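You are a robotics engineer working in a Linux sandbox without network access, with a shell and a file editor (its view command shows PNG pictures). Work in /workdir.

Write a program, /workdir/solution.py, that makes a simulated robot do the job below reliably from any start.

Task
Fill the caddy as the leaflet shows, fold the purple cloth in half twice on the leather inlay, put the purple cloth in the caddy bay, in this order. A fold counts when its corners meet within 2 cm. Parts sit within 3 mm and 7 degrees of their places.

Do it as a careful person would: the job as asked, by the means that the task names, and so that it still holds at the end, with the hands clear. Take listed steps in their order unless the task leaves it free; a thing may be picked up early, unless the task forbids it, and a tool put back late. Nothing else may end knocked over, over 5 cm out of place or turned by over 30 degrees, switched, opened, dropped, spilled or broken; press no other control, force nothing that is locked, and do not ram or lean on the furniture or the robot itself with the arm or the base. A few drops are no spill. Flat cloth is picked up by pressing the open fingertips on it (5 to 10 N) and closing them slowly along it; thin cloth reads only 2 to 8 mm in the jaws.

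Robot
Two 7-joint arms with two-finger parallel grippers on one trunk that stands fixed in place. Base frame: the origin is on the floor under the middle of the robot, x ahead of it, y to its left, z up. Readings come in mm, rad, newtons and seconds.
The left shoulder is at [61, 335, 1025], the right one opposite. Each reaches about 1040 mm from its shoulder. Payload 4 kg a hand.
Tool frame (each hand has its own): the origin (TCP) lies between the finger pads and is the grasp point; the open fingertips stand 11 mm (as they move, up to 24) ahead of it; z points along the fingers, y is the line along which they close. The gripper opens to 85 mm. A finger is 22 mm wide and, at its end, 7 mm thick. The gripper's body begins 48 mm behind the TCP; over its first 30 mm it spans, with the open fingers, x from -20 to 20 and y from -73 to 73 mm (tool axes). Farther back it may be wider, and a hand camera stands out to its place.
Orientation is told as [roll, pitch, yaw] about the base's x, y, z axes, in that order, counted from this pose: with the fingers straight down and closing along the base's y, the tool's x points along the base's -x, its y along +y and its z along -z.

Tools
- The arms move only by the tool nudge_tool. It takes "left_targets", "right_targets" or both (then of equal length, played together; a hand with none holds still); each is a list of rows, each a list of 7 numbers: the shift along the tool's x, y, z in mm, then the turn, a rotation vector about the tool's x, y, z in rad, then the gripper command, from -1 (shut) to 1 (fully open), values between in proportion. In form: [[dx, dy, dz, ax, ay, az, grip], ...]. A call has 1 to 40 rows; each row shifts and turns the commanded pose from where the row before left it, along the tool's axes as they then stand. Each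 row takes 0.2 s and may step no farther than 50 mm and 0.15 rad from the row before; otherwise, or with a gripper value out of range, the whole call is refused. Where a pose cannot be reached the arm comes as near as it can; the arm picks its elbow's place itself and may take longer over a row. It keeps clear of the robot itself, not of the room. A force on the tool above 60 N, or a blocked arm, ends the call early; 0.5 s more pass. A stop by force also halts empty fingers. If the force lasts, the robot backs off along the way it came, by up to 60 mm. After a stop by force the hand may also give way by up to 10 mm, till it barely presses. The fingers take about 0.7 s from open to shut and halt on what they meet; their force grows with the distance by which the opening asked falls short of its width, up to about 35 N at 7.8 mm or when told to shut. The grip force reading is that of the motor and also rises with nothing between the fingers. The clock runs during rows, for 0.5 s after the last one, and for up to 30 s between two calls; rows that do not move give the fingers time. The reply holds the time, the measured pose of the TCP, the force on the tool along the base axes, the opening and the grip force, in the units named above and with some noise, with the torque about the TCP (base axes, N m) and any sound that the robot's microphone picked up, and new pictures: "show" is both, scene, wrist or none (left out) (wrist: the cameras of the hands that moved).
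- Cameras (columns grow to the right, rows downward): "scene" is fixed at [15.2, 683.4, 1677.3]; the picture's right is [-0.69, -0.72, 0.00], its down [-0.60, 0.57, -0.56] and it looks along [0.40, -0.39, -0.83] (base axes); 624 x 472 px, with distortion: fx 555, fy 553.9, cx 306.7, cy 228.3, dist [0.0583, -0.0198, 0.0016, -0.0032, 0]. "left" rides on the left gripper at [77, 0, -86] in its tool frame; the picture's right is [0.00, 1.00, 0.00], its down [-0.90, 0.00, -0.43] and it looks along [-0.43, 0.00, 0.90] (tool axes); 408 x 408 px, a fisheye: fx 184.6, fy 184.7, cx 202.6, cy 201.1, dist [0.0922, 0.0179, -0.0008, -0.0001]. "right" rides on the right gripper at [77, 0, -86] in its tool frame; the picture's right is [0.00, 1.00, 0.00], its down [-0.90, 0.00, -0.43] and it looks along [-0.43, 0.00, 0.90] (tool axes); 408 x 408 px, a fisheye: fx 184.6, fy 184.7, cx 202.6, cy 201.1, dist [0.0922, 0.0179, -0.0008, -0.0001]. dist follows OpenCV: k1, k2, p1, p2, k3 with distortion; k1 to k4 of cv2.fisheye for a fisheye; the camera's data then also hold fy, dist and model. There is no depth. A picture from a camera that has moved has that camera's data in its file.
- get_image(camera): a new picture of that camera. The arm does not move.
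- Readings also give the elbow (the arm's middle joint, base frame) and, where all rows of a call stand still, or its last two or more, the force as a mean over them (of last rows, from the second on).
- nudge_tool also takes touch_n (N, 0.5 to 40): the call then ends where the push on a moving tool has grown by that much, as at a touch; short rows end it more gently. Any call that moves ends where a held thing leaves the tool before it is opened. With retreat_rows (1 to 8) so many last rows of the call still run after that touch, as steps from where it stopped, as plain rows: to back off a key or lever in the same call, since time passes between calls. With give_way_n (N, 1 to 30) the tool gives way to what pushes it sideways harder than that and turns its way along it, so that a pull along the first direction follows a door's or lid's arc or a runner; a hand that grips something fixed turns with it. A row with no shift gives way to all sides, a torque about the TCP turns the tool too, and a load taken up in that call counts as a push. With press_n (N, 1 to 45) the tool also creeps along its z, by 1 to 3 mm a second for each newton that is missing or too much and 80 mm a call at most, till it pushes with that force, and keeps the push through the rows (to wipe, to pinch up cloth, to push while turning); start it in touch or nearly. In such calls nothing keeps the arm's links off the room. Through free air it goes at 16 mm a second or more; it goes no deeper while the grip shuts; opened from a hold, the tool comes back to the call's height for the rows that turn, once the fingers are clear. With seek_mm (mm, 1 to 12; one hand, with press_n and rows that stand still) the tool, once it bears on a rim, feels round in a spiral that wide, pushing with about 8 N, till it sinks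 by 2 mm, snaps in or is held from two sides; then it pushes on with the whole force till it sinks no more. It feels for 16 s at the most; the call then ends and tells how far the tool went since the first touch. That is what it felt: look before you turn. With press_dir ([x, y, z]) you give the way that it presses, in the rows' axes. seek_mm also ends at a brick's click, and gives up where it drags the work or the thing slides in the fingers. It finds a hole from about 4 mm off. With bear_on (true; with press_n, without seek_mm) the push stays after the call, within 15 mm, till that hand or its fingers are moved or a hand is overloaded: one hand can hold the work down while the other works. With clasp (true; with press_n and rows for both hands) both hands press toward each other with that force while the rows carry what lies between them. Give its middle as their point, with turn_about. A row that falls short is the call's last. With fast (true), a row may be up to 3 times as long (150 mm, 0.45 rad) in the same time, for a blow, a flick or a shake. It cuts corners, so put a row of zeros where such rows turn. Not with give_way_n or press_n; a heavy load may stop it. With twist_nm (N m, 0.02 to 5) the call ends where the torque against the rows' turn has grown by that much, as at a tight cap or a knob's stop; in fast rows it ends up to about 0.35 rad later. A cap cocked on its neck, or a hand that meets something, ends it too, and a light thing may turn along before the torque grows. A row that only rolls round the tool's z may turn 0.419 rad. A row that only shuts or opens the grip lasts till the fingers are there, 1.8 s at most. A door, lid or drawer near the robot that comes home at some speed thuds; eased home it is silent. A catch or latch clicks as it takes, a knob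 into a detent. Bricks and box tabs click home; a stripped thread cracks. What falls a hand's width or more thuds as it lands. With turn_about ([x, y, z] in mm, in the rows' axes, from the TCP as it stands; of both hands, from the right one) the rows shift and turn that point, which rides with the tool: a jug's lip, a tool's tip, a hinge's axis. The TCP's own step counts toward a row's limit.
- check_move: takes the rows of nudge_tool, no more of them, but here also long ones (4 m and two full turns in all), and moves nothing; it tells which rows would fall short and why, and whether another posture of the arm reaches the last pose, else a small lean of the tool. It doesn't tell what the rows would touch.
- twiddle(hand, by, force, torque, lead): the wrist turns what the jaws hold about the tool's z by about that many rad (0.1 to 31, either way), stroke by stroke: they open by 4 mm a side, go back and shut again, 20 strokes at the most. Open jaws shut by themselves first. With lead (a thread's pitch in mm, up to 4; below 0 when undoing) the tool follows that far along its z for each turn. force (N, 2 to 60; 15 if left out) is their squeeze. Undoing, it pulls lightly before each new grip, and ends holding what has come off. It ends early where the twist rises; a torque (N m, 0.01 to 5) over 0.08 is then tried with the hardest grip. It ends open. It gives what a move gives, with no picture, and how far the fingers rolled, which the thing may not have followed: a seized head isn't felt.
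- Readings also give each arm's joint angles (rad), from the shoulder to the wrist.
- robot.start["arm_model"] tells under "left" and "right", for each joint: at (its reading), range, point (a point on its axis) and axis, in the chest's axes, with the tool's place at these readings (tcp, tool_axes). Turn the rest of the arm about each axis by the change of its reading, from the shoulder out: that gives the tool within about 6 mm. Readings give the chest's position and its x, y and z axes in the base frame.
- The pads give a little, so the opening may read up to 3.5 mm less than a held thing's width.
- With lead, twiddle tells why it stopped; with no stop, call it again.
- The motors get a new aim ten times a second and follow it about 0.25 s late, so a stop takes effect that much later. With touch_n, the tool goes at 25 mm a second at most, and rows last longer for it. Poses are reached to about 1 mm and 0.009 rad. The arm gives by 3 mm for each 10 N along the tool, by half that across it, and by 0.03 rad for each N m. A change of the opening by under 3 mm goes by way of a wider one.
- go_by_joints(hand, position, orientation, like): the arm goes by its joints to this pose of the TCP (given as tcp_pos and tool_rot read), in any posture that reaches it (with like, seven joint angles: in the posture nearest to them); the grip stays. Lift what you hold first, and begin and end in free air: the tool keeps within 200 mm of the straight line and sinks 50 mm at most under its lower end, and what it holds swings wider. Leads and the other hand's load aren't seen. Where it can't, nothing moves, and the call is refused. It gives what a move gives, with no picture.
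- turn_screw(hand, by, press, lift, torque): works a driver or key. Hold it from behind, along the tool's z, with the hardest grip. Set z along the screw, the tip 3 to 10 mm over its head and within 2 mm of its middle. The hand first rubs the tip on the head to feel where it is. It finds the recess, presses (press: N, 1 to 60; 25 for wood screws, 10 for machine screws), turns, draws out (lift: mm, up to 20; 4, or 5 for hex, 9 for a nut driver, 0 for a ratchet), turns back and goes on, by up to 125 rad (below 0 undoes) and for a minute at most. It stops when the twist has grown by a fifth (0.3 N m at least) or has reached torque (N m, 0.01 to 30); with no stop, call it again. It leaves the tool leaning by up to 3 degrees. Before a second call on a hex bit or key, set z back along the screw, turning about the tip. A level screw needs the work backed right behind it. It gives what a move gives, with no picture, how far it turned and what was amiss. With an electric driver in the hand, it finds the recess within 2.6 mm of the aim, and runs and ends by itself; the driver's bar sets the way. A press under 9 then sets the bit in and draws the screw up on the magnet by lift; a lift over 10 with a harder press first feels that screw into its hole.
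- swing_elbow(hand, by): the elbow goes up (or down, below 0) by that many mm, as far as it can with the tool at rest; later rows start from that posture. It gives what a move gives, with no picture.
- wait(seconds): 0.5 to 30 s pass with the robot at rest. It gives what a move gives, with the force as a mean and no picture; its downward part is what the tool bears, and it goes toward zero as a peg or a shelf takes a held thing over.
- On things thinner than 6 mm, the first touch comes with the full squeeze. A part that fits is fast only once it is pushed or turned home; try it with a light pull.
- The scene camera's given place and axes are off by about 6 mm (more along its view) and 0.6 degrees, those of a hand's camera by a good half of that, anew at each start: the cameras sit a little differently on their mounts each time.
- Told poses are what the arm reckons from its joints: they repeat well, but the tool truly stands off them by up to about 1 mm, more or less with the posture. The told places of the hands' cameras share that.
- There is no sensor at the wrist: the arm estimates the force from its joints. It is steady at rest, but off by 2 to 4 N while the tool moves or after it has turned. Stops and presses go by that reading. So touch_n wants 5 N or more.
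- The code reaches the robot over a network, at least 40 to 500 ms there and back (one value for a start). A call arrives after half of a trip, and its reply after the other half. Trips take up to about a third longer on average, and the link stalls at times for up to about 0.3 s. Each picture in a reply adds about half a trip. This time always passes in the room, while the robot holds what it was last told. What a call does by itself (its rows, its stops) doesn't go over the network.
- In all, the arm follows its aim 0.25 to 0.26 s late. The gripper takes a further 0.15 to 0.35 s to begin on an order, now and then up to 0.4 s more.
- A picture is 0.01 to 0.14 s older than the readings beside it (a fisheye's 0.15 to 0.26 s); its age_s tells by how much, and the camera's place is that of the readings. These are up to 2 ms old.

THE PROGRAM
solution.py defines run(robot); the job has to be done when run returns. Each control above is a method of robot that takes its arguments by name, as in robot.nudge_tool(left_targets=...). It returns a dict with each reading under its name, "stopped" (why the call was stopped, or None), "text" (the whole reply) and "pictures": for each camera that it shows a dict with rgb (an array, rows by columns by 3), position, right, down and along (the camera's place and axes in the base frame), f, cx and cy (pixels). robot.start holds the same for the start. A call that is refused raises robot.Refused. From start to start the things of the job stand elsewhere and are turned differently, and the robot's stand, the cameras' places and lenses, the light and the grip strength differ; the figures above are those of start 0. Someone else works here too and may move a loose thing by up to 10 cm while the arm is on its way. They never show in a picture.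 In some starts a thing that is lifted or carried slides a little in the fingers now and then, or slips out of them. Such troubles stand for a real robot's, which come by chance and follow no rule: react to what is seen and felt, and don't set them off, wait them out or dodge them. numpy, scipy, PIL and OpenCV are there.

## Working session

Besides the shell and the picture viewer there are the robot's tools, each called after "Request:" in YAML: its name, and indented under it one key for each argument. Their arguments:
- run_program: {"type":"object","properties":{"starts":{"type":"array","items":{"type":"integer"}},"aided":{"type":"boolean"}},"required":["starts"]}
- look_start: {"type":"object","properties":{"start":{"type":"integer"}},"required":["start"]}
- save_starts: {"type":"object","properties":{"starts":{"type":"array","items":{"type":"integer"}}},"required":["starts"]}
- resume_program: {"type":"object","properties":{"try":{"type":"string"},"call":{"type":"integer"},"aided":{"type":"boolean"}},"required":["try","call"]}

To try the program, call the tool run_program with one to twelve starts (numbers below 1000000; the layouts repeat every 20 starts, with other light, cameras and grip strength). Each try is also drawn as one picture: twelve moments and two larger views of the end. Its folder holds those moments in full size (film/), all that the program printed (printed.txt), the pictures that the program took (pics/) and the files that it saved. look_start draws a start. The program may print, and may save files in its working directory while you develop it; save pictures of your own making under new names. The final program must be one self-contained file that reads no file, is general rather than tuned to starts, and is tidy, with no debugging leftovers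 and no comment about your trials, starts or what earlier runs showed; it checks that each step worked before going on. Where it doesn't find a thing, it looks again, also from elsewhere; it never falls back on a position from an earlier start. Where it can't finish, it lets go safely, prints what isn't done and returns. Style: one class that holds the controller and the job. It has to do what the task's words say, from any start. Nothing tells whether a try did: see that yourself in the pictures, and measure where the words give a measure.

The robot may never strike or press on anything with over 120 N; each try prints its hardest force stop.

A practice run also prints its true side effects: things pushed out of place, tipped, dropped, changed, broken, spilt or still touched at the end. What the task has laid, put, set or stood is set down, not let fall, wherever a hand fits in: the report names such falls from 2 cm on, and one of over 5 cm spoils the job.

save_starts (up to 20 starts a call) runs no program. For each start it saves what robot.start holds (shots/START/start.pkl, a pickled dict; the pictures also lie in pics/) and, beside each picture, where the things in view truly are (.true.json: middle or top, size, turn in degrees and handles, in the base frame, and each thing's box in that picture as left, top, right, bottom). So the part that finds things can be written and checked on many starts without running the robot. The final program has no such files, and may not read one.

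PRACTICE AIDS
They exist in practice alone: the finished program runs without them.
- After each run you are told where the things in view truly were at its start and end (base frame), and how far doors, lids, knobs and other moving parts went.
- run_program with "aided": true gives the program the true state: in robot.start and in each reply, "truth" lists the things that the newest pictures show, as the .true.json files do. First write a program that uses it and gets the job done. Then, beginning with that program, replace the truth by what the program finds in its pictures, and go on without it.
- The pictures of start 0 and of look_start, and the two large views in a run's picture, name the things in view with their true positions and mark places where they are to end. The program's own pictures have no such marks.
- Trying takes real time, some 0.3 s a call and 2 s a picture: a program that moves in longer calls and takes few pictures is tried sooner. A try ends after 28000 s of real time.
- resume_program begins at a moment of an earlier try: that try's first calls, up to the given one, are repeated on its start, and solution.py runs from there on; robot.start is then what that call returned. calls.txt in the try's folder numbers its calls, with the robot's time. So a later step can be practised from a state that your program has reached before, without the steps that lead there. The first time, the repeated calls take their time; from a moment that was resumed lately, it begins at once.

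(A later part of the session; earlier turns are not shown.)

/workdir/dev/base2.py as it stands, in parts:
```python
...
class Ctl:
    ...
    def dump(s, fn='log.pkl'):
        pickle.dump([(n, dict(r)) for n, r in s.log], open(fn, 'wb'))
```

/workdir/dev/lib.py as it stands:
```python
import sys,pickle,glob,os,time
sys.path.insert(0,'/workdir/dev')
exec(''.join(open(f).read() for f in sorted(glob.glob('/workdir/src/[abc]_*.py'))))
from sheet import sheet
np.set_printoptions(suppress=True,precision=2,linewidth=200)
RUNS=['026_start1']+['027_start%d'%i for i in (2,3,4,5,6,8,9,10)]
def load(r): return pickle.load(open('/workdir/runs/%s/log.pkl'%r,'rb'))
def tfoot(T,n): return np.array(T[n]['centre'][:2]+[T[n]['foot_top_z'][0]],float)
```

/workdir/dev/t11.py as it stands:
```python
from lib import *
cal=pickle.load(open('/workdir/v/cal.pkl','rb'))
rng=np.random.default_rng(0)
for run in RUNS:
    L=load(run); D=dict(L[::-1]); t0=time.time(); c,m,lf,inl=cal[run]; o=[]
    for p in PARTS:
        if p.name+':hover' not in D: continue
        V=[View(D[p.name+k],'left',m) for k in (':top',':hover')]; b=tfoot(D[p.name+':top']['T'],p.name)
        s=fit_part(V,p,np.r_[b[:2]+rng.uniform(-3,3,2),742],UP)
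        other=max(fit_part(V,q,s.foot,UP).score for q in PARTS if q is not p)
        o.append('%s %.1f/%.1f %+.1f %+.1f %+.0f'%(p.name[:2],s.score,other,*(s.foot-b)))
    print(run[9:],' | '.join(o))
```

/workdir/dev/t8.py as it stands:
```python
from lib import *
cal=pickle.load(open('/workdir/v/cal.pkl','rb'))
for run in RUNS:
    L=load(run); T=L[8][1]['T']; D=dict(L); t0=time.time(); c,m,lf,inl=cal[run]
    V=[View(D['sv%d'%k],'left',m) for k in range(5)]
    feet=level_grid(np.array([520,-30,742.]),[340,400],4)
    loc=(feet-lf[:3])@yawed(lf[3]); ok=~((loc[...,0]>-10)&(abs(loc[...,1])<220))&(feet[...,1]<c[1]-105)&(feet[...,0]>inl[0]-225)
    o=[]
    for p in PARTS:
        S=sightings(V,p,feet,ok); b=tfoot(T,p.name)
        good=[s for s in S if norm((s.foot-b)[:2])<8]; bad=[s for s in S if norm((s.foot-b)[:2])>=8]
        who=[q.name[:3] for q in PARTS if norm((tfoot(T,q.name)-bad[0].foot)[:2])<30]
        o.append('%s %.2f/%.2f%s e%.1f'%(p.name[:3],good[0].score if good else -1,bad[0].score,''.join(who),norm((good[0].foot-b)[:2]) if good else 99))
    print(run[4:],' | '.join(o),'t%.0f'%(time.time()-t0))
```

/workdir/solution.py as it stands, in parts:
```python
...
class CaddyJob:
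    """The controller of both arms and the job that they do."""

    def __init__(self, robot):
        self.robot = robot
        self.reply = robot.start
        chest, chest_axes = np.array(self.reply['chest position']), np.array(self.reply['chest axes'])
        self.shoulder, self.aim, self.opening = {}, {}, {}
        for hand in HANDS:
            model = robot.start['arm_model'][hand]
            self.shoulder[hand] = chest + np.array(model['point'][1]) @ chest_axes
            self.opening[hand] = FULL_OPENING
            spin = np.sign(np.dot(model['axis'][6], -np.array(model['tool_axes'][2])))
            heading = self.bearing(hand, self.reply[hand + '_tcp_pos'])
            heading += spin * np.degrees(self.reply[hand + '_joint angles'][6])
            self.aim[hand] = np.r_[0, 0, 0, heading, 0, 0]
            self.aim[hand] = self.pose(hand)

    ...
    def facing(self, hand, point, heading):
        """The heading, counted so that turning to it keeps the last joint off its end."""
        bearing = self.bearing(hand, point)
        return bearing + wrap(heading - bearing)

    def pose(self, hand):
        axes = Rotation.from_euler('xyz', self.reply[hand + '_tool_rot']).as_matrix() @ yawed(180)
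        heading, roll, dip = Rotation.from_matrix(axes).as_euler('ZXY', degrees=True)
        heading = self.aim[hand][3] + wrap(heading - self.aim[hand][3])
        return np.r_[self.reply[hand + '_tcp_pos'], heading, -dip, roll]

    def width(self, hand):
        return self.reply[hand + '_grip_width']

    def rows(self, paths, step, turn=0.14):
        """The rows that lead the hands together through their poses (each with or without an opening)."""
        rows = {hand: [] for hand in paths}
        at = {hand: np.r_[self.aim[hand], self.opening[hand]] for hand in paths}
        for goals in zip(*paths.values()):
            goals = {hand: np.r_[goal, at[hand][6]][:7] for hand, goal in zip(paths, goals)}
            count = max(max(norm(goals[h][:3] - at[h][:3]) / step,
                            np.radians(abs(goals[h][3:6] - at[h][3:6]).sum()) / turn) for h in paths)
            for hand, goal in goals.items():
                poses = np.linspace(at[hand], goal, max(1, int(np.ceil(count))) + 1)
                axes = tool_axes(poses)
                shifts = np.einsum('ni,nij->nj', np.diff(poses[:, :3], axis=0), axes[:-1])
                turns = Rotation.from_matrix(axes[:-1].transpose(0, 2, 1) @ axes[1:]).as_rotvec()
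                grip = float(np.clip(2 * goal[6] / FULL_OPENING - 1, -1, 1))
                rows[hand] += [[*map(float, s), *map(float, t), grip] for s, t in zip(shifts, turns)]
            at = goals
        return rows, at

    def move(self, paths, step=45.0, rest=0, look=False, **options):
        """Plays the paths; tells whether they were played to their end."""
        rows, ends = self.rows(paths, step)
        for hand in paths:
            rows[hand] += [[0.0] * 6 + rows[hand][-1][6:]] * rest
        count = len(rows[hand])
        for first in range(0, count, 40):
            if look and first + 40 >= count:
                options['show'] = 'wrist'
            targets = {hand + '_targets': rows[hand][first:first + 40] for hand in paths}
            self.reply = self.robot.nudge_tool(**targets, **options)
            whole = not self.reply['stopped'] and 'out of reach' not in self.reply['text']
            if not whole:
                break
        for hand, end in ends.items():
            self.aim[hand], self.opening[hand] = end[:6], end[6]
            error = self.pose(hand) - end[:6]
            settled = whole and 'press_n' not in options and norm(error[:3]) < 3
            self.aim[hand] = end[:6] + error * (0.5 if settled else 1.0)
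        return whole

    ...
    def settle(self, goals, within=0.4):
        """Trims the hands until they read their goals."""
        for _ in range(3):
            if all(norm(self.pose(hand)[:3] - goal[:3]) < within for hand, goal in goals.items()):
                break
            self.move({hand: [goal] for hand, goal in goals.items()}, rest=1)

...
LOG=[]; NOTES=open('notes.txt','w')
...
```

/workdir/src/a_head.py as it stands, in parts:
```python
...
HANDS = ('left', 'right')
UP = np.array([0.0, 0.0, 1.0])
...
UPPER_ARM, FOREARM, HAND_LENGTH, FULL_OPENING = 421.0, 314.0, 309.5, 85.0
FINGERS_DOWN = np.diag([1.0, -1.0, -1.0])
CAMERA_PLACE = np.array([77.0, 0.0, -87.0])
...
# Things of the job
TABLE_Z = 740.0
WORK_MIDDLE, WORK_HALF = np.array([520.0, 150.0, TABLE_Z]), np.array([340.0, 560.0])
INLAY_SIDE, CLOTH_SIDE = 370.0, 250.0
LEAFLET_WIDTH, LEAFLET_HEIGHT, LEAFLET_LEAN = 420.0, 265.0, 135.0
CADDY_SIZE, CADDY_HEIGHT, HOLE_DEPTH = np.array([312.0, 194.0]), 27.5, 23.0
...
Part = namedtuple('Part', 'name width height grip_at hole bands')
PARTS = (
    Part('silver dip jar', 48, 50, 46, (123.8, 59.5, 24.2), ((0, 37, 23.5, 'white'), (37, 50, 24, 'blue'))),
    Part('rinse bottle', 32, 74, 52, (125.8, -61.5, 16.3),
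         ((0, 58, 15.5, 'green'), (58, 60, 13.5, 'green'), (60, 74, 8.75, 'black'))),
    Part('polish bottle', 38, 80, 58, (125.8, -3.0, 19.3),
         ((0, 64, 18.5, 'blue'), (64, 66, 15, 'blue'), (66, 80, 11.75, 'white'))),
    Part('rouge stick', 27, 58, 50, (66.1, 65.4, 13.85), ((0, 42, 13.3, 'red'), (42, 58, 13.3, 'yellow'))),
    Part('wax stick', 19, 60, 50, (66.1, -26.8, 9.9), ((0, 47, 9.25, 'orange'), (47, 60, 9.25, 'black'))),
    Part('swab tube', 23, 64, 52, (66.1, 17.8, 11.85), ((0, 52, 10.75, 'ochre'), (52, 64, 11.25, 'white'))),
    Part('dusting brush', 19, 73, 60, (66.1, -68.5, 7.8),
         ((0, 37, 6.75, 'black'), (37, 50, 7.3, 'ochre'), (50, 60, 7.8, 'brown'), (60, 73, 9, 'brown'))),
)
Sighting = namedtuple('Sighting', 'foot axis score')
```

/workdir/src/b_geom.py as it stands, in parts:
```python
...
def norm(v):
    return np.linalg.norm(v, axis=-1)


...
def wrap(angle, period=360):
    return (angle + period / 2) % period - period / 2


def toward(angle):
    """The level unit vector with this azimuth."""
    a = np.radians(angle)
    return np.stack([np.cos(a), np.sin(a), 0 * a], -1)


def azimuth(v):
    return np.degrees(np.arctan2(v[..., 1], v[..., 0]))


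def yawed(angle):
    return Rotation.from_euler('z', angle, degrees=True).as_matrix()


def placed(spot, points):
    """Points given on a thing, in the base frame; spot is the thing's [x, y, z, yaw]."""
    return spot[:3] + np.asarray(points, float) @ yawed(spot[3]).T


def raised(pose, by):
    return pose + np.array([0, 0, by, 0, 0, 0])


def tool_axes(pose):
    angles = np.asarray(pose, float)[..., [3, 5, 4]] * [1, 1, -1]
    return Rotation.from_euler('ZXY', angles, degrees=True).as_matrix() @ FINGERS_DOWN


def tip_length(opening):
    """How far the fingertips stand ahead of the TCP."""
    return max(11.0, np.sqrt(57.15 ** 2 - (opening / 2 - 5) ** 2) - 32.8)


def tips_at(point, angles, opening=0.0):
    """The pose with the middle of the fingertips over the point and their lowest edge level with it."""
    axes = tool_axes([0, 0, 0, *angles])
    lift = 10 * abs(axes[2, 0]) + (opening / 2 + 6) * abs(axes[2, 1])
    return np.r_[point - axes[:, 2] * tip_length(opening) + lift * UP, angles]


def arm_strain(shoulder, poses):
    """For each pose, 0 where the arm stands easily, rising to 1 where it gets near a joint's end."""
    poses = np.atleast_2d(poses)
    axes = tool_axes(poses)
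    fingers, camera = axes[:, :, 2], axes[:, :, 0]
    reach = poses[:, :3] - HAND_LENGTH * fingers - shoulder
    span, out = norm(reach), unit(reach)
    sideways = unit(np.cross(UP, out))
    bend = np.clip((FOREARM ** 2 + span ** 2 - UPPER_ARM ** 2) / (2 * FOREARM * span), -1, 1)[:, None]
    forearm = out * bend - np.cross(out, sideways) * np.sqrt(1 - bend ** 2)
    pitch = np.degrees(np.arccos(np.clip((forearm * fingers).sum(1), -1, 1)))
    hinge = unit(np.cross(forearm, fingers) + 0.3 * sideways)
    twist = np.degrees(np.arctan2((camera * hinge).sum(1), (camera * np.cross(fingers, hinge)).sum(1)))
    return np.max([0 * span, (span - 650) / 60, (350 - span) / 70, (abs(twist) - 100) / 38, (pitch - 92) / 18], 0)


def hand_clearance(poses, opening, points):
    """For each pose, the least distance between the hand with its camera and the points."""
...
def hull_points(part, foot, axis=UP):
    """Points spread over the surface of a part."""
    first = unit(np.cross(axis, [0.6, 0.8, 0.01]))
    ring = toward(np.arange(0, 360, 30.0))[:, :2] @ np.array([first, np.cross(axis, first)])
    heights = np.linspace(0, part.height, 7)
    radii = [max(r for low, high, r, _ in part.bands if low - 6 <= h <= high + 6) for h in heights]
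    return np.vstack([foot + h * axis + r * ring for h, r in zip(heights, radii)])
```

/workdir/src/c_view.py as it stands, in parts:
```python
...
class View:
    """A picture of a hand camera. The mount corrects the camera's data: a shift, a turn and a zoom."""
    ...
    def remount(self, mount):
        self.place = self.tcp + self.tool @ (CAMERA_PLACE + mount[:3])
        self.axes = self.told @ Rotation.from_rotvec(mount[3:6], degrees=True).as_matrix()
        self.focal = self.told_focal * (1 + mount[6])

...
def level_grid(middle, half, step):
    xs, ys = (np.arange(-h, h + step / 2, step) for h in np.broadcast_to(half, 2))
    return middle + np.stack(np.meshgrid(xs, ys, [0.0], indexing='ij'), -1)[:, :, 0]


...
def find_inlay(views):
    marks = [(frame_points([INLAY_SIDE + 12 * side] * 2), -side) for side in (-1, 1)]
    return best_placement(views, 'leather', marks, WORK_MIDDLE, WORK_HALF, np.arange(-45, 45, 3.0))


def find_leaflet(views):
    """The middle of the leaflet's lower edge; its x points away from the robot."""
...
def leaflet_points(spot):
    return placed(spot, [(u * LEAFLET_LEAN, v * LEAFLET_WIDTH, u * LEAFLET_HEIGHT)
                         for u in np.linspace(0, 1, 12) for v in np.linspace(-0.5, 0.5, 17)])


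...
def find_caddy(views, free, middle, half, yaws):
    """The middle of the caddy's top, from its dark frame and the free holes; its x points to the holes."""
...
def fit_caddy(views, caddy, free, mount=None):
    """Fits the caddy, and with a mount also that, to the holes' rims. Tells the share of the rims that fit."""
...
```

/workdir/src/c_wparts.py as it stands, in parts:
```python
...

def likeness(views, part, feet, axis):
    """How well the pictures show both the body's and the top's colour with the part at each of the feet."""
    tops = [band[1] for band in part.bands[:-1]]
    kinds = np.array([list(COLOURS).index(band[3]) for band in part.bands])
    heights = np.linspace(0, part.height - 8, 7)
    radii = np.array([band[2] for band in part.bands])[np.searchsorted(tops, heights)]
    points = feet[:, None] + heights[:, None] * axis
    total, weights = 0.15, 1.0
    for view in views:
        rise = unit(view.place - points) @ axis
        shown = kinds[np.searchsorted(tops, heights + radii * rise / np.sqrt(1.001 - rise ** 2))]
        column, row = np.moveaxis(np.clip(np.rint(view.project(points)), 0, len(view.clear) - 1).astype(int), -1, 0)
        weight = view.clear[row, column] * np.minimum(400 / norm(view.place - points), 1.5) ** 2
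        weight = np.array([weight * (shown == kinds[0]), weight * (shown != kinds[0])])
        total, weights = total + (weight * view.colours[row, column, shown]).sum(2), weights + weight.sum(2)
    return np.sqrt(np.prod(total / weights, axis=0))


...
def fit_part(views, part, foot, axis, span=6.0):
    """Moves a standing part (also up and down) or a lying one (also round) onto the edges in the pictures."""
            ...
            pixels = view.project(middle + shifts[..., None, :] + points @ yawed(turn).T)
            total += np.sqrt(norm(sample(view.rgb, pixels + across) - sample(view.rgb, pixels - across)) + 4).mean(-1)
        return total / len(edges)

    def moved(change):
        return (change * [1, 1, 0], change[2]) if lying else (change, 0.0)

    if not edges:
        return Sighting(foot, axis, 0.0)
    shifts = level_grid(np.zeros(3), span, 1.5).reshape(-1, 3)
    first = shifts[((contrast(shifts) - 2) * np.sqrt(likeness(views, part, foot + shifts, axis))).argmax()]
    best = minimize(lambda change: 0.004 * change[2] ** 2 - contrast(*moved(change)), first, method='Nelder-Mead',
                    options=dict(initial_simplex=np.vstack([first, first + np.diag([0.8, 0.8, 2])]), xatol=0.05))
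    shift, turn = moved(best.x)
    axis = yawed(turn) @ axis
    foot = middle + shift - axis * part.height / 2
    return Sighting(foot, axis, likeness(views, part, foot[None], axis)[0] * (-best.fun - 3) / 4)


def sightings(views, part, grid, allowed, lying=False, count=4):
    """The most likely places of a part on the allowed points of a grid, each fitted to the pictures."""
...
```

```bash
cd /workdir; python - <<'E'
s=open('/workdir/src/a_head.py').read()
a=s.index("PARTS = (")
s=s[:a]+'''PARTS = (
    Part('silver dip jar', 48, 50, 46, (123.8, 59.5, 24.2), ((0, 37, 23.7, 'white'), (37, 48.5, 23.7, 'blue'))),
    Part('rinse bottle', 32, 74, 52, (125.8, -61.5, 16.3),
         ((0, 58, 15.7, 'green'), (58, 60, 13.7, 'green'), (60, 74, 8.75, 'black'))),
    Part('polish bottle', 38, 80, 58, (125.8, -3.0, 19.3),
         ((0, 64, 18.5, 'blue'), (64, 66.5, 14.8, 'blue'), (66.5, 79, 11.75, 'white'))),
    Part('rouge stick', 27, 58, 50, (66.1, 65.4, 13.85), ((0, 41, 13, 'red'), (41, 57, 13.1, 'yellow'))),
    Part('wax stick', 19, 60, 50, (66.1, -26.8, 9.9), ((0, 46, 9.2, 'orange'), (46, 59, 9.1, 'black'))),
    Part('swab tube', 23, 64, 52, (66.1, 17.8, 11.85), ((0, 51, 11.1, 'ochre'), (51, 63, 11.1, 'white'))),
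    Part('dusting brush', 19, 72, 60, (66.1, -68.5, 7.8),
         ((0, 38, 6.75, 'black'), (38, 51, 7.6, 'ochre'), (51, 58, 7.6, 'brown'), (58, 69.5, 8.6, 'brown'))),
)
Sighting = namedtuple('Sighting', 'foot axis score')
'''
open('/workdir/src/a_head.py','w').write(s)
s=open('/workdir/src/c_wparts.py').read()
s=s.replace("0.004 * change[2] ** 2","(0.002 if lying else 0.015) * change[2] ** 2")
open('/workdir/src/c_wparts.py','w').write(s)
E
python dev/t11.py; python dev/t8.py
```

```text
1 si 0.3/0.0 +0.1 -1.1 +1 | ri 0.4/0.2 +0.0 +0.6 -0 | po 0.2/0.1 +1.5 +1.0 +1 | ro 0.6/0.1 +0.9 +0.1 -1 | wa 1.0/0.2 +0.1 -0.4 +0 | sw 0.5/0.1 +0.3 -0.2 -1 | du 0.5/0.3 +0.5 +0.5 -0
2 si 0.3/0.0 +0.2 -0.0 +0 | ri 0.6/0.1 +0.4 +0.1 -1 | po 0.3/0.2 +0.2 +0.6 -1 | ro 0.6/0.1 +0.7 +1.0 -2 | wa 0.5/0.1 -0.6 +0.1 +0 | sw 1.1/0.2 +0.9 +1.2 -1 | du 0.9/0.2 -0.8 +1.3 -1
3 si 0.4/0.0 +0.3 -0.7 +0 | ri 0.4/0.3 +1.2 +0.7 +0 | po 0.7/0.1 +1.2 -0.9 -1 | ro 0.3/0.1 +1.0 -0.2 -1 | wa 0.6/0.3 +0.3 -0.6 -1 | sw 0.5/0.1 +0.4 -0.7 -0 | du 1.0/0.2 +0.4 -0.4 -2
4 si 0.3/0.1 +0.8 +0.9 +1 | ri 0.3/0.2 +0.6 +0.8 +1 | po 0.5/0.3 -0.1 +0.4 +2 | ro 0.5/0.0 -0.3 -0.3 -0 | wa 1.1/0.1 -0.0 +0.3 -1 | sw 0.8/0.1 +0.4 +0.2 -0 | du 0.9/0.2 +0.0 -0.2 -2
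5 si 0.3/0.0 +1.4 +0.2 +2 | ri 0.3/0.1 +0.1 +1.3 -1 | po 0.8/0.1 -0.0 +0.3 -0 | wa 0.4/0.2 +0.2 +0.2 -2 | du 0.1/0.1 +0.0 +1.1 -0
6 si 0.3/0.1 +0.4 -0.1 +2 | ri 0.4/0.2 -0.4 +0.7 -1 | po 0.5/0.2 +0.5 +0.3 -1 | ro 0.2/0.2 +0.3 +1.1 -0 | wa 0.7/0.3 -0.3 +0.9 -1 | sw 0.8/0.1 +0.0 +0.5 +0 | du 0.9/0.2 -0.7 +0.4 -1
8 si 0.4/0.1 +1.6 +0.7 +0 | ri 0.4/0.1 +0.5 +1.4 +2 | po 0.5/0.2 +0.7 -0.1 -1 | ro 0.2/0.1 +0.1 +0.1 -1 | wa 1.2/0.2 +0.0 +0.2 -2 | sw 0.7/0.2 +0.1 +0.8 +1 | du 1.0/0.2 +0.3 -0.0 -1
9 si 0.3/0.1 +1.0 +0.0 +2 | ri 0.3/0.1 -0.3 +0.8 -0 | po 0.7/0.1 -0.4 -0.3 +0 | ro 0.6/0.1 +0.7 +0.3 -1 | wa 0.6/0.3 -0.5 +0.4 -1 | sw 0.8/0.0 +0.1 -0.0 +1 | du 0.7/0.1 -0.6 +0.2 -0
10 si 0.4/0.0 -0.0 +0.4 +1 | ri 0.6/0.1 -0.0 +0.3 +1 | po 0.6/0.1 +0.0 +0.3 +0 | ro 0.3/0.3 +0.2 +0.2 -1 | wa 0.3/0.3 +0.8 -1.1 +1 | sw 0.0/0.0 -0.1 +0.5 -2 | du 1.1/0.2 +0.0 +0.5 -2
start1 sil 0.38/0.21wax e0.9 | rin 0.48/0.06rou e1.1 | pol 0.57/0.12rou e0.9 | rou 0.48/0.19dus e1.4 | wax 1.15/0.28dus e1.8 | swa 0.47/0.17wax e1.0 | dus 0.42/0.16rou e1.7 t6
start2 sil 0.53/0.25pol e0.3 | rin 0.47/0.14dus e1.4 | pol 0.76/0.14sil e1.3 | rou 0.77/0.14 e3.8 | wax 0.58/0.18 e0.8 | swa 0.76/0.17 e1.0 | dus 1.08/0.15 e0.8 t5
start3 sil 1.11/0.10pol e0.8 | rin 0.92/0.12 e1.4 | pol 0.77/0.41sil e2.0 | rou 0.43/0.21wax e2.8 | wax 0.91/0.17 e1.5 | swa 0.52/0.55wax e0.6 | dus 1.20/0.25wax e1.6 t4
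start4 sil 0.55/0.12pol e0.7 | rin 0.55/0.12 e1.4 | pol 0.98/0.13sil e1.2 | rou 0.65/0.10 e0.9 | wax 0.87/0.18 e1.2 | swa 0.83/0.31rou e1.1 | dus 1.15/0.12 e0.7 t4
start5 sil 0.80/0.18pol e0.8 | rin 0.57/0.08 e0.7 | pol 0.72/0.09sil e0.7 | rou 0.35/0.11 e1.9 | wax 1.12/0.15 e0.8 | swa 0.52/0.26wax e1.7 | dus 0.28/0.14 e0.8 t4
start6 sil 0.50/0.17pol e0.3 | rin 0.64/0.11dus e0.4 | pol 0.47/0.15 e0.0 | rou 0.51/0.09 e0.2 | wax 0.67/0.14 e0.5 | swa 0.66/0.19wax e0.8 | dus 1.16/0.16 e0.1 t6
start8 sil 0.99/0.13pol e0.5 | rin 0.47/0.13dus e0.7 | pol 0.65/0.10sil e0.4 | rou 0.98/0.21 e0.9 | wax 0.98/0.11 e0.8 | swa 1.05/0.30pol e0.9 | dus 1.24/0.49 e0.1 t6
start9 sil 0.56/0.29 e1.7 | rin 0.47/0.14 e1.7 | pol 0.49/0.11swa e1.5 | rou 0.77/0.24swa e2.4 | wax 0.68/0.14pol e2.2 | swa 0.64/0.47wax e4.9 | dus 0.52/0.17 e3.7 t5
start10 sil 0.76/0.12pol e1.7 | rin 0.96/0.13dus e2.1 | pol 0.63/0.19sil e0.6 | rou 0.61/0.12wax e1.7 | wax 0.58/0.19 e1.4 | swa 0.32/0.25 e1.0 | dus 1.28/0.17wax e1.8 t5
```

```bash
cd /workdir; python - <<'E'
s=open('/workdir/src/b_geom.py').read()
s=s.replace("""    return np.max([0 * span, (span - 650) / 60, (350 - span) / 70, (abs(twist) - 100) / 38, (pitch - 92) / 18], 0)
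""","""    return np.max([0 * span, (span - 650) / 60, (350 - span) / 70, (abs(twist) - 100) / 38,
                   (pitch - 92) / 18, (35 - pitch) / 25], 0)
""")
s=s.replace('''rising to 1 where it gets near a joint's end."""''','''rising to 1 near a joint's end or a straight wrist."""''')
s=s.replace("""def tip_length""","""def poses_at(point, headings, tilts):
    return np.array([[*point, heading, tilt, 0] for heading in headings for tilt in tilts], float)


def camera_over(point, z, angles):
    \"\"\"The pose with its TCP at the height z and its camera straight above the point.\"\"\"
    return np.r_[(point - tool_axes([0, 0, 0, *angles]) @ CAMERA_PLACE)[:2], z, angles]


def tip_length""")
open('/workdir/src/b_geom.py','w').write(s)
s=open('/workdir/src/a_head.py').read()
s=s.replace("FINGERS_DOWN =","EASY_JOINTS = [-0.3, 0.5, -0.6, 1.6, 0.3, 1.15, -0.5]\nFINGERS_DOWN =")
s=s.replace("TABLE_Z = 740.0\n","TABLE_Z, CLEAR_Z = 740.0, 870.0  # with its TCP at CLEAR_Z a hand passes over every part\n")
s=s.replace("'foot axis score')","'foot axis score contrast')")
s+='''

class Trouble(Exception):
    """A step did not work out."""
'''
open('/workdir/src/a_head.py','w').write(s)
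s=open('/workdir/src/c_wparts.py').read()
s=s.replace("return Sighting(foot, axis, 0.0)","return Sighting(foot, axis, 0.0, 0.0)").replace("* (-best.fun - 3) / 4)","* (-best.fun - 3) / 4, -best.fun)")
open('/workdir/src/c_wparts.py','w').write(s)
E
cat > src/d_ctl.py <<'E'


class CaddyJob:
    """The controller of both arms and the job that they do."""

    def __init__(self, robot):
        self.robot = robot
        self.reply = robot.start
        chest, chest_axes = np.array(self.reply['chest position']), np.array(self.reply['chest axes'])
        self.shoulder, self.aim, self.opening = {}, {}, {}
        for hand in HANDS:
            model = robot.start['arm_model'][hand]
            self.shoulder[hand] = chest + np.array(model['point'][1]) @ chest_axes
            self.opening[hand] = FULL_OPENING
            spin = np.sign(np.dot(model['axis'][6], -np.array(model['tool_axes'][2])))
            heading = self.bearing(hand, self.reply[hand + '_tcp_pos'])
            heading += spin * np.degrees(self.reply[hand + '_joint angles'][6])
            self.aim[hand] = np.r_[0, 0, 0, heading, 0, 0]
            self.aim[hand] = self.pose(hand)
        self.mount = np.zeros(7)
        self.inlay = self.caddy = self.leaflet = None
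        self.waiting = list(PARTS)  # the parts that are not in the caddy yet
        self.seen = {}  # where they were last seen

    # ------------------------------------------------------------ controller

    def bearing(self, hand, point):
        return azimuth(np.asarray(point, float)[:3] - self.shoulder[hand])

    def facing(self, hand, point, heading):
        """The heading, counted so that turning to it keeps the last joint off its end."""
        bearing = self.bearing(hand, point)
        return bearing + wrap(heading - bearing)

    def pose(self, hand):
        axes = Rotation.from_euler('xyz', self.reply[hand + '_tool_rot']).as_matrix() @ yawed(180)
        heading, roll, dip = Rotation.from_matrix(axes).as_euler('ZXY', degrees=True)
        heading = self.aim[hand][3] + wrap(heading - self.aim[hand][3])
        return np.r_[self.reply[hand + '_tcp_pos'], heading, -dip, roll]

    def width(self, hand):
        return self.reply[hand + '_grip_width']

    def rows(self, paths, step, turn=0.14):
        """The rows that lead the hands together through their poses (each with or without an opening)."""
        rows = {hand: [] for hand in paths}
        at = {hand: np.r_[self.aim[hand], self.opening[hand]] for hand in paths}
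        for goals in zip(*paths.values()):
            goals = {hand: np.r_[goal, at[hand][6]][:7] for hand, goal in zip(paths, goals)}
            count = max(max(norm(goals[h][:3] - at[h][:3]) / step,
                            np.radians(abs(goals[h][3:6] - at[h][3:6]).sum()) / turn) for h in paths)
            for hand, goal in goals.items():
                poses = np.linspace(at[hand], goal, max(1, int(np.ceil(count))) + 1)
                axes = tool_axes(poses)
                shifts = np.einsum('ni,nij->nj', np.diff(poses[:, :3], axis=0), axes[:-1])
                turns = Rotation.from_matrix(axes[:-1].transpose(0, 2, 1) @ axes[1:]).as_rotvec()
                grip = float(np.clip(2 * goal[6] / FULL_OPENING - 1, -1, 1))
                rows[hand] += [[*map(float, s), *map(float, t), grip] for s, t in zip(shifts, turns)]
            at = goals
        return rows, at

    def move(self, paths, step=45.0, rest=0, **options):
        """Plays the paths; tells whether they were played to their end."""
        rows, ends = self.rows(paths, step)
        for hand in paths:
            rows[hand] += [[0.0] * 6 + rows[hand][-1][6:]] * rest
        for first in range(0, len(rows[hand]), 40):
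            targets = {hand + '_targets': rows[hand][first:first + 40] for hand in paths}
            self.reply = self.robot.nudge_tool(**targets, **options)
            whole = not self.reply['stopped'] and 'out of reach' not in self.reply['text']
            if not whole:
                break
        for hand, end in ends.items():
            self.aim[hand], self.opening[hand] = end[:6], end[6]
            error = self.pose(hand) - end[:6]
            settled = whole and 'press_n' not in options and norm(error[:3]) < 3
            self.aim[hand] = end[:6] + error * (0.5 if settled else 1.0)
        return whole

    def go(self, hand, *poses, **options):
        """Leads a hand through free air."""
        if not self.move({hand: poses}, **options):
            raise Trouble(f"the {hand} hand did not get there: {self.reply['stopped'] or 'out of reach'}")

    def feel(self, hand, pose, force=8):
        """Leads a hand gently toward a pose; tells whether it touched something on the way."""
        return not self.move({hand: [pose]}, step=10, touch_n=force)

    def settle(self, goals, within=0.4):
        """Trims the hands until they read their goals."""
        for _ in range(3):
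            if all(norm(self.pose(hand)[:3] - goal[:3]) < within for hand, goal in goals.items()):
                break
            self.move({hand: [goal] for hand, goal in goals.items()}, rest=1)

    def set_jaws(self, hands, opening, rest=3, **options):
        return self.move({hand: [np.r_[self.aim[hand], opening]] for hand in hands}, rest=rest, **options)

    def awkwardness(self, hand, poses, opening, obstacles, room=20.0):
        """For each pose, a cost of the arm's strain and of a tight fit; 10 and more means that it won't do."""
        strain, clearance = arm_strain(self.shoulder[hand], poses), hand_clearance(poses, opening, obstacles)
        return strain + 2.5 * np.maximum(0, 1 - clearance / room) + 10 * (strain > 1) + 10 * (clearance < 1)

    def travel(self, hand, goal, step=45.0):
        """Leads a hand over the parts and round the leaflet to a pose."""
        start = self.aim[hand]
        first, last = (raised(pose, max(0, CLEAR_Z - 15 - pose[2])) for pose in (start, goal[:6]))
        middle = (first + last) / 2
        if self.leaflet is not None:
            def cost(back):
                via = middle - [back, 0, 0, 0, 0, 0]
                poses = np.vstack([np.linspace(first, via, 8), np.linspace(via, last, 8)])
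                return self.awkwardness(hand, poses, FULL_OPENING, self.leaflet_points, 50).mean() + abs(back) / 900
            middle[0] -= min((0, 50, 100, 160, 220, -60, -120), key=cost)
        self.go(hand, first, np.r_[middle, goal[6:]], last, goal[:6], step=step)

    def ease_arm(self, hand, pose):
        """Takes a free hand to a pose in the open and gives its arm an easy posture."""
        self.travel(hand, pose)
        here = self.reply[hand + '_tcp_pos'], self.reply[hand + '_tool_rot']
        if abs(np.subtract(self.reply[hand + '_joint angles'], EASY_JOINTS))[[2, 4, 5]].max() > 0.6:
            self.reply = self.robot.go_by_joints(hand=hand, position=here[0], orientation=here[1], like=EASY_JOINTS)
            self.aim[hand] = self.pose(hand)

    def look(self, pose=None):
        """What the left hand's camera sees, from a pose or from where it is."""
        if pose is not None:
            self.travel('left', np.asarray(pose, float))
        self.reply = self.robot.get_image(camera='left')
        return View(self.reply, 'left', self.mount)
E
cat > src/e_parts.py <<'E'

    # ------------------------------------------------------------ finding things

    def survey(self):
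        """Finds the inlay, the leaflet and the caddy from high up, and calibrates the camera on the caddy."""
        self.move({hand: [raised(self.aim[hand], HOME[hand][2] - self.aim[hand][2])] for hand in HANDS})
        for hand in reversed(HANDS):
            self.ease_arm(hand, HOME[hand])
        views = []
        for stations in (((450, 430), (450, 170), (420, -90)), ((560, -60), (580, 250), (520, 560), (340, 600))):
            views += [self.look([x, y, 1060, self.bearing('left', [x, y, 0]) / 2, 25, 0]) for x, y in stations]
            found = [find_inlay(views), find_leaflet(views),
                     find_caddy(views, PARTS, WORK_MIDDLE, WORK_HALF, np.arange(0, 360, 3.0))]
            if min(score for _, score in found) > 0.35:
                break
        else:
            raise Trouble('the inlay, the leaflet or the caddy is not in sight')
        self.inlay, self.leaflet, self.caddy = (spot for spot, _ in found)
        self.leaflet_points = leaflet_points(self.leaflet)
        holes = placed(self.caddy, [96, 0, 0])
        views += [self.look(camera_over(holes + [0, aside, 0], CLEAR_Z, [heading, tilt, 0]))
                  for aside, heading, tilt in ((-30, -70, 0), (0, 0, 10), (30, 70, 0))]
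        self.find_holes(views[-2])
        for _ in range(2):
            self.caddy, self.mount, _ = fit_caddy(views[-3:] + views[:2], self.caddy, PARTS, self.mount)
        for view in views:
            view.remount(self.mount)
        self.inlay, self.leaflet = find_inlay(views)[0], find_leaflet(views[:-3])[0]
        self.leaflet_points = leaflet_points(self.leaflet)

    def find_holes(self, view):
        """Finds the caddy anew, near where it was, and fits it to its free holes."""
        for back in (0, 60, 120):
            if back:
                view = self.look(camera_over(placed(self.caddy, [90 - back, 0, 0]), CLEAR_Z + back, [0, 15, 0]))
            spot, score = find_caddy([view], self.waiting, self.caddy, 130, self.caddy[3] + np.arange(-45, 46, 2.0))
            if score > 0.25:
                self.caddy = spot
                if self.waiting:
                    self.caddy = fit_caddy([view], spot, self.waiting)[0]
                return
        raise Trouble('the caddy is not in sight')

    def hole(self, part):
        return placed(self.caddy, [*part.hole[:2], 0])

    def on_table(self, points):
        """Which points lie where a loose part may be: on the table, off the leaflet and the caddy's holes."""
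        on_leaflet, on_caddy = ((points - spot[:3]) @ yawed(spot[3]) for spot in (self.leaflet, self.caddy))
        return ((points[..., 0] > self.inlay[0] - INLAY_SIDE / 2 - 35)
                & ((on_leaflet[..., 0] < -5) | (abs(on_leaflet[..., 1]) > LEAFLET_WIDTH / 2))
                & (abs(on_caddy[..., :2] - [96, 0]) > [66, CADDY_SIZE[1] / 2 + 6]).any(-1))

    def search(self, views, parts, grid):
        """Notes where the parts are, standing or else lying, so that no two share a place."""
        for part in parts:
            self.seen.pop(part, None)
        for lying in (False, True):
            missing = [part for part in parts if part not in self.seen or self.seen[part].score < 0.4]
            allowed = self.on_table(grid)
            for other in set(self.seen) - set(missing):
                allowed &= norm((grid - middle_of(other, self.seen[other]))[..., :2]) > other.width / 2 + 5
            found = [(part, self.seen.pop(part)) for part in missing if part in self.seen]
            found += [(part, sighting) for part in missing for sighting in sightings(views, part, grid, allowed, lying)]
            for part, sighting in sorted(found, key=lambda pair: -pair[1].score):
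                taken = any(norm((middle_of(other, there) - middle_of(part, sighting))[:2]) < 22
                            for other, there in self.seen.items())
                if sighting.score > 0.15 and part not in self.seen and not taken:
                    self.seen[part] = sighting

    def scan(self, thorough=False):
        """Looks over the table for all the waiting parts, and once more from elsewhere if one is missing."""
        grid = level_grid(WORK_MIDDLE + 2 * UP, WORK_HALF, 4.0)
        views, (x, y) = [], self.inlay[:2]
        rounds = ([(-140, -30), (-140, -200), (-140, -370), (70, -370), (70, -200), (70, -30)],
                  [(40, 150), (-40, 300), (-140, 150), (-40, -110), (-40, -450), (170, -300)])
        for stations in rounds:
            for ahead, aside in stations:
                point = np.array([max(x + ahead, 300), y + aside, CLEAR_Z + 50])
                poses = poses_at(point, [self.bearing('left', point) * 0.6], range(0, 60, 10))
                costs = self.awkwardness('left', poses, FULL_OPENING, self.leaflet_points, 50)
                best = (costs + abs(poses[:, 4] - 20 * (ahead > 0)) / 100).argmin()
                if costs[best] < 10:
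                    views.append(self.look(poses[best]))
            self.search(views, self.waiting, grid)
            if len(self.seen) == len(self.waiting) and not thorough:
                break

    def obstacles(self, but):
        """Points on the leaflet and on all the parts but one."""
        loose = [hull_points(part, seen.foot, seen.axis) for part, seen in self.seen.items() if part != but]
        stowed = [hull_points(part, self.hole(part) - HOLE_DEPTH * UP) for part in PARTS if part not in self.waiting]
        return np.vstack([self.leaflet_points, *loose, *stowed])

    def locate(self, part):
        """Looks at a part closely from two sides; gives those views."""
        for _ in range(3):
            if part not in self.seen:
                break
            middle = middle_of(part, self.seen[part])
            views, bearing = [], self.bearing('left', middle)
            for side in (1, -1):
                station = middle + 85 * toward(bearing + side * 120)
                poses = np.array([camera_over(station, CLEAR_Z, [bearing + turn, tilt, 0])
                                  for turn in (0, -40, 40) for tilt in range(0, 60, 10)])
                costs = self.awkwardness('left', poses, FULL_OPENING, self.leaflet_points, 40)
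                views.append(self.look(poses[(costs + np.arange(len(poses)) / 20).argmin()]))
            self.search(views, [part], level_grid(np.r_[middle[:2], TABLE_Z + 2], 130, 4.0))
            if part in self.seen and norm(middle_of(part, self.seen[part]) - middle) < 20:
                return views
        raise Trouble(f'the {part.name} is not where it was')

    # ------------------------------------------------------------ filling the caddy

    def best_hold(self, part, poses, opening, extra=0.0):
        """The easiest of the poses at which the fingers may come down round a part or leave it."""
        obstacles = self.obstacles(part)
        costs = np.max([self.awkwardness('left', raised(poses, up), opening, obstacles) for up in (0, 30, 70)], 0)
        best = (costs + extra).argmin()
        if costs[best] >= 10:
            raise Trouble(f'there is no room for the hand at the {part.name}')
        return poses[best]

    def check_hold(self, part):
        if abs(self.width('left') - part.width + 1) > 3.5:
            raise Trouble(f'the {part.name} is not in the fingers')

    def grasp(self, part):
        """Takes a part and lifts it. Gives the TCP's tilt and place in the frame of the upright part's foot."""
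        views = self.locate(part)
        seen, opening = self.seen[part], min(part.width + 24, FULL_OPENING)
        if seen.axis[2] > 0.5:
            headings = self.bearing('left', seen.foot) + np.arange(-120, 121, 15)
            poses = poses_at(seen.foot + part.grip_at * UP, headings, range(0, 70, 10))
            poses[:, 2] += poses[:, 4] / 12
            extra = poses[:, 4] / 40 + abs(poses[:, 3] - headings.mean() / 2) / 200
        else:
            poses, extra = self.lying_grasps(part, seen), 0.0
        goal = self.best_hold(part, poses, opening, extra)
        self.travel('left', np.r_[raised(goal, CLEAR_Z - 15 - goal[2]), opening])
        above = self.look()
        check = fit_part([above], part, seen.foot, seen.axis)
        if check.contrast < 3.8 or norm((check.foot - seen.foot)[:2]) > 4:
            raise Trouble(f'the {part.name} has moved')
        self.seen[part] = fit_part(views + [above], part, seen.foot, seen.axis, 3.0)
        goal[:2] += (middle_of(part, self.seen[part]) - middle_of(part, seen))[:2]
        if self.feel('left', goal, 6) and self.pose('left')[2] > goal[2] + 4:
            raise Trouble(f'the fingers met something at the {part.name}')
        self.settle({'left': goal})
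        self.set_jaws(['left'], 0, rest=4)
        self.check_hold(part)
        seen, offset = self.seen[part], self.pose('left')[:3] - self.seen[part].foot
        turn = 90 * np.sign(seen.axis @ toward(goal[3])) * (seen.axis[2] < 0.5)
        forward = toward(goal[3]) if turn == 0 else -np.sign(turn) * UP
        self.held = Hold(part, goal[4] + turn, offset @ forward, offset @ seen.axis)
        self.go('left', raised(goal, self.carry_height() - goal[2]), step=25)
        self.check_hold(part)

    def lying_grasps(self, part, seen):
        """Grasps from which a quarter turn of the wrist stands a lying part up."""
        point, poses = seen.foot + seen.axis * (part.height - 18), []
        for turn, tilts in ((0, (-25, -15)), (180, (55, 65))):
            for tilt in tilts:
                angles = [self.facing('left', point, azimuth(seen.axis) + turn), tilt, 0]
                lowest = tips_at(np.r_[point[:2], seen.foot[2] - part.width / 2 + 3], angles, part.width)
                poses.append(lowest if lowest[2] > point[2] else np.r_[point, angles])
        return np.array(poses)

    def carry_height(self):
        return max(CLEAR_Z - 15, TABLE_Z + 95 + self.held.up)

    def holding_at(self, foot, headings):
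        """The poses that hold the part upright with its foot at a point."""
        poses = poses_at(foot + self.held.up * UP, headings, [self.held.tilt])
        poses[:, :3] += self.held.ahead * toward(poses[:, 3])
        return poses

    def release(self):
        """Opens the fingers a little and draws them up and off the part."""
        part, self.held = self.held.part, None
        self.set_jaws(['left'], part.width + 9)
        pose = self.aim['left']
        self.go('left', raised(pose, 40), np.r_[raised(pose, CLEAR_Z - pose[2]), FULL_OPENING], step=25)

    def set_down(self):
        """Stands the held part on a free place of the inlay."""
        part = self.held.part
        feet = placed(self.inlay, level_grid(np.zeros(3), 120, 60).reshape(-1, 3))
        feet = feet[norm((feet[:, None] - self.obstacles(part))[..., :2]).min(1) > 60]
        poses = np.vstack([self.holding_at(foot, self.bearing('left', foot) + np.arange(-120, 121, 30)) for foot in feet])
        away = norm((poses - self.aim['left'])[:, :2]) / 1500 + abs(poses[:, 3] - self.aim['left'][3]) / 400
        goal = self.best_hold(part, poses, FULL_OPENING, away + norm((poses[:, :3] - self.inlay[:3])[:, :2]) / 400)
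        self.travel('left', raised(goal, self.carry_height() - goal[2]), step=30)
        self.go('left', raised(goal, 15), step=20)
        self.feel('left', raised(goal, -15), 6)
        self.seen[part] = Sighting(np.r_[goal[:2], TABLE_Z], UP, 1.0, 0.0)
        self.release()

    def insert(self):
        """Sinks the held part into its hole; tells whether it went in."""
        part = self.held.part
        headings = self.bearing('left', self.hole(part)) + np.arange(-105, 106, 15)
        poses = self.holding_at(self.hole(part) - HOLE_DEPTH * UP, headings)
        angles = self.best_hold(part, poses, part.width + 9, abs(headings - self.aim['left'][3]) / 300)[3:]
        for _ in range(3):
            self.travel('left', camera_over(self.hole(part), self.carry_height(), angles), step=30)
            view = self.look()
            self.check_hold(part)
            spot, _, share = fit_caddy([view], self.caddy, [part])
            if share > 0.6 and norm(spot[:2] - self.caddy[:2]) < 3:
                break
            self.find_holes(view)
        else:
            raise Trouble(f'the hole of the {part.name} is not clear')
        self.caddy = spot
        rim = self.holding_at(self.hole(part), angles[:1])[0]
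        self.go('left', raised(rim, self.carry_height() - rim[2]), raised(rim, 10), step=20)
        self.settle({'left': raised(rim, 10)})
        self.feel('left', raised(rim, -HOLE_DEPTH - 8))
        if self.pose('left')[2] > rim[2] - 15:
            down = [float(x) for x in -UP @ tool_axes(rim)]
            self.move({'left': [self.aim['left']]}, rest=2, press_n=10, seek_mm=6, press_dir=down)
        self.check_hold(part)
        if self.pose('left')[2] > rim[2] - 12:
            self.go('left', raised(rim, self.carry_height() - rim[2]), step=20)
            return False
        self.release()
        return True

    def is_stowed(self, part, views):
        foot = self.hole(part) - HOLE_DEPTH * UP
        seen = fit_part(views, part, foot, UP, 3.0)
        return seen.contrast > 4 and norm((seen.foot - foot)[:2]) < 3

    def stow(self, part):
        """One go at bringing a part into its hole. A part that lies or is held askew is stood up for the next go."""
        self.grasp(part)
        if not -10 < self.held.tilt < 45 or not self.insert():
            self.set_down()
            return
        self.waiting.remove(part)
        del self.seen[part]

    def recover(self):
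        """Frees the left hand after trouble: what it still holds is set down."""
        if self.held and self.width('left') > self.held.part.width - 5:
            self.set_down()
        self.held, pose = None, self.aim['left']
        self.set_jaws(['left'], min(FULL_OPENING, self.width('left') + 12))
        self.move({'left': [raised(pose, max(0, CLEAR_Z - pose[2]))]}, step=25)
        self.set_jaws(['left'], FULL_OPENING)
        self.ease_arm('left', HOME['left'])

    def fill_caddy(self):
        self.scan()
        troubles = 0
        for _ in range(4 * len(PARTS)):
            if not self.waiting:
                return
            try:
                self.stow(self.waiting[0])
                if self.reply['left_joint angles'][5] < 0.2:
                    self.ease_arm('left', HOME['left'])
            except Trouble as trouble:
                troubles += 1
                print(f'Looking again: {trouble}.')
                self.recover()
                if troubles == 8:
                    break
                self.scan(thorough=troubles > 2)
        raise Trouble('not all parts went in')
E
python - <<'E'
s=open('/workdir/src/a_head.py').read()
s=s.replace("FINGERS_DOWN =","HOME = {'left': np.array([430.0, 330, 1060, 0, 10, 0]), 'right': np.array([420.0, -520, 1060, 0, 10, 0])}\nFINGERS_DOWN =")
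s=s.replace("Sighting = namedtuple('Sighting', 'foot axis score contrast')\n","Sighting = namedtuple('Sighting', 'foot axis score contrast')\n# How the left hand holds a part when that is upright: its tilt, and its TCP from the part's foot.\nHold = namedtuple('Hold', 'part tilt ahead up')\n")
open('/workdir/src/a_head.py','w').write(s)
s=open('/workdir/src/c_wparts.py').read()
s=s.replace("def likeness(","def middle_of(part, sighting):\n    return sighting.foot + sighting.axis * part.height / 2\n\n\ndef likeness(",1)
open('/workdir/src/c_wparts.py','w').write(s)
s=open('/workdir/src/d_ctl.py').read()
s=s.replace("self.inlay = self.caddy = self.leaflet = None","self.inlay = self.caddy = self.leaflet = self.leaflet_points = self.held = None")
open('/workdir/src/d_ctl.py','w').write(s)
E
cat > dev/wrap.py <<'E'

# ======== development wrapper
import pickle, traceback, inspect
np.set_printoptions(suppress=True, precision=1, linewidth=250)
NOTES=open('notes.txt','w'); LOG=[]; T={}; JOB=[None]
def say(*a): print(*a, file=NOTES, flush=True)
def tfoot(n): return np.array(T[n]['centre'][:2]+[T[n]['foot_top_z'][0]],float)
class Spy:
    def __init__(s,r): s.r=r; s.start=r.start; s.Refused=r.Refused; s.n=0; s.note(r.start,'start')
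    def note(s,rep,name):
        j=JOB[0]; held=j.held.part.name if j and j.held else None
        for t in rep.get('truth',[]):
            o=T.get(t['name'])
            if o and 'centre' in t and t['name']!=held and t['name'] not in getattr(s,'was',()) and 'cloth' not in t['name'] and norm(np.array(t['centre'])-o['centre'])>3: say('   MOVED',s.n,rep['t'],t['name'],o['centre'],t['centre'],o.get('yaw'),t.get('yaw'),'tilt',t.get('tilt'),'tcp',rep['left_tcp_pos'])
            T[t['name']]=t
            if t['name']!=held and hasattr(s,'was'): s.was.discard(t['name'])
        if held: s.was=getattr(s,'was',set())|{held}
        if rep.get('pictures') and name!='start':
            st=[f.function for f in inspect.stack()[2:7]]
            r={k:v for k,v in rep.items() if k!='truth'}; r['T']=dict(T); r['n']=s.n; r['held']=held
            LOG.append(('/'.join(x for x in st if x not in('look','f','<listcomp>','g'))[:40],r))
    def __getattr__(s,name):
        def f(**k):
            s.n+=1
            rep=getattr(s.r,name)(**k)
            if name!='check_move':
                if (rep['stopped'] and 'touch_n' not in k) or 'out of reach' in rep['text']: say('   STOP',s.n,rep['t'],name,(rep['stopped'] or rep['text'][-300:])[:200],rep['left_tcp_pos'])
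                if name=='go_by_joints': say('   joints',k['hand'],s.n,rep[k['hand']+'_joint angles'])
                for l in rep['text'].split('\n'):
                    if 'sound' in l or 'heard' in l: say('   SOUND',s.n,l[:150])
                s.note(rep,name)
            return rep
        return f
def spy(name,after):
    old=getattr(CaddyJob,name)
    def g(self,*a,**k):
        try: out=old(self,*a,**k)
        except Trouble as e: say('   TROUBLE in',name,self.robot.n,e); raise
        try: after(self,out,*a,**k)
        except Exception as e: say('   (spy',name,repr(e),')')
        return out
    setattr(CaddyJob,name,g)
def _scan(j,o,**k): say('scan',j.robot.n,' '.join('%s %.2f%s e%.0f'%(p.name[:3],s.score,'L'*int(s.axis[2]<.5),norm((middle_of(p,s)-T[p.name]['centre'])[:2]) if p.name in T else -1) for p,s in j.seen.items()))
def _grasp(j,o,p):
    s=j.seen[p]; say(p.name[:6],j.robot.n,'t%.0f'%j.reply['t'],'score %.2f %.1f'%(s.score,s.contrast),'err',(middle_of(p,s)-T[p.name]['centre']) if p.name in T else '','pose',j.aim['left'][3:5],'hold',np.array(j.held[1:]),'w',j.width('left'),'q',np.array(j.reply['left_joint angles'])[[2,4,5,6]])
spy('scan',_scan); spy('grasp',_grasp)
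spy('survey',lambda j,o:say('survey',j.robot.n,j.inlay,j.leaflet,j.caddy,np.round(j.mount*[1,1,1,10,10,10,100],1)))
spy('insert',lambda j,o:say('      in',o,j.robot.n,j.aim['left'][3:5],j.caddy))
spy('set_down',lambda j,o:say('      set down',j.robot.n,j.aim['left']))
spy('find_holes',lambda j,o,v:say('   find_holes',j.robot.n,j.caddy))
def run(robot):
    j=JOB[0]=CaddyJob(Spy(robot))
    try: main(j)
    except Exception: say(traceback.format_exc()); print(traceback.format_exc()[-600:])
    say('end',j.robot.n,j.reply['t'])
    st={k:v for k,v in j.__dict__.items() if k not in('robot','reply','seen','waiting','held')}
    pickle.dump(st,open('state.pkl','wb')); pickle.dump(LOG,open('log.pkl','wb'))
E
cat > dev/m1.py <<'E'
def main(j):
    j.survey(); j.fill_caddy()
    j.look(camera_over(placed(j.caddy,[20,0,0]),900,[0,15,0]))
    j.look(camera_over(j.inlay[:3]+[20,0,0],930,[0,15,0]))
E
cat > mk.sh <<'E'
#!/bin/bash
cd /workdir; if [ -n "$1" ]; then cat src/[a-z]_*.py dev/wrap.py dev/$1.py > solution.py; else cat src/[a-z]_*.py > solution.py; fi
python -c "import ast;ast.parse(open('solution.py').read())"; python -m pyflakes solution.py 2>/dev/null | head
E
chmod +x mk.sh; ./mk.sh m1; wc -l solution.py
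```

```text
959 solution.py
```

Request:
run_program:
  starts: [31]
  aided: true

```text
start 31: the program crashed; ended at 0 s after 0 calls; force stops 0; side effects: none; picture: runs/028_start31/film.png
truly, at the start (base frame, mm): silver dip jar middle [406.0, -244.0, 765.0], turned 44.0 degrees; polish bottle middle [510.0, -1.0, 781.0], turned 64.0 degrees; rinse bottle middle [758.0, -111.0, 777.0], turned 111.0 degrees; rouge stick middle [654.0, 27.0, 769.0], turned 37.0 degrees; swab tube middle [457.0, -152.0, 776.0], turned -178.0 degrees; wax stick middle [318.0, -88.0, 770.0], turned 23.0 degrees; dusting brush middle [612.0, -152.0, 780.0], turned -75.0 degrees; purple cloth middle [494.0, 92.0, 740.0], its own corners [[373.0, 228.0, 741.0], [357.0, -21.0, 741.0], [609.0, -39.0, 741.0], [624.0, 209.0, 742.0]], 100% lying open; leather inlay top [520.0, 130.0, 740.0], turned -90.0 degrees; caddy bay top [458.0, 420.0, 745.0], turned -90.0 degrees; caddy middle [515.0, 420.0, 754.0], turned -90.0 degrees; grey goods tray middle [515.0, -145.0, 745.0], turned -90.0 degrees; silver care set leaflet middle [855.0, 161.0, 873.0], turned -93.0 degrees
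truly, at the end (base frame, mm): silver dip jar middle [406.0, -244.0, 765.0], turned 44.0 degrees; polish bottle middle [510.0, -1.0, 781.0], turned 64.0 degrees; rinse bottle middle [758.0, -111.0, 777.0], turned 111.0 degrees; rouge stick middle [654.0, 27.0, 769.0], turned 37.0 degrees; swab tube middle [457.0, -152.0, 776.0], turned -178.0 degrees; wax stick middle [318.0, -88.0, 770.0], turned 23.0 degrees; dusting brush middle [612.0, -152.0, 780.0], turned -75.0 degrees; purple cloth middle [494.0, 92.0, 740.0], its own corners [[373.0, 228.0, 741.0], [357.0, -21.0, 741.0], [609.0, -39.0, 741.0], [624.0, 209.0, 742.0]], 100% lying open; leather inlay top [520.0, 130.0, 740.0], turned -90.0 degrees; caddy bay top [458.0, 420.0, 745.0], turned -90.0 degrees; caddy middle [515.0, 420.0, 754.0], turned -90.0 degrees; grey goods tray middle [515.0, -145.0, 745.0], turned -90.0 degrees; silver care set leaflet middle [855.0, 161.0, 873.0], turned -93.0 degrees
Traceback (most recent call last):
  File "solution.py", line 950, in run
    j=JOB[0]=CaddyJob(Spy(robot))
                      ~~~^^^^^^^
  File "solution.py", line 907, in __init__
    def __init__(s,r): s.r=r; s.start=r.start; s.Refused=r.Refused; s.n=0; s.note(r.start,'start')
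                                                                           ~~~~~~^^^^^^^^^^^^^^^^^
  File "solution.py", line 914, in note
    if t['name']!=held and hasattr(s,'was'): s.was.discard(t['name'])
                                             ^^^^^^^^^^^^^
AttributeError: 'function' object has no attribute 'discard'
```

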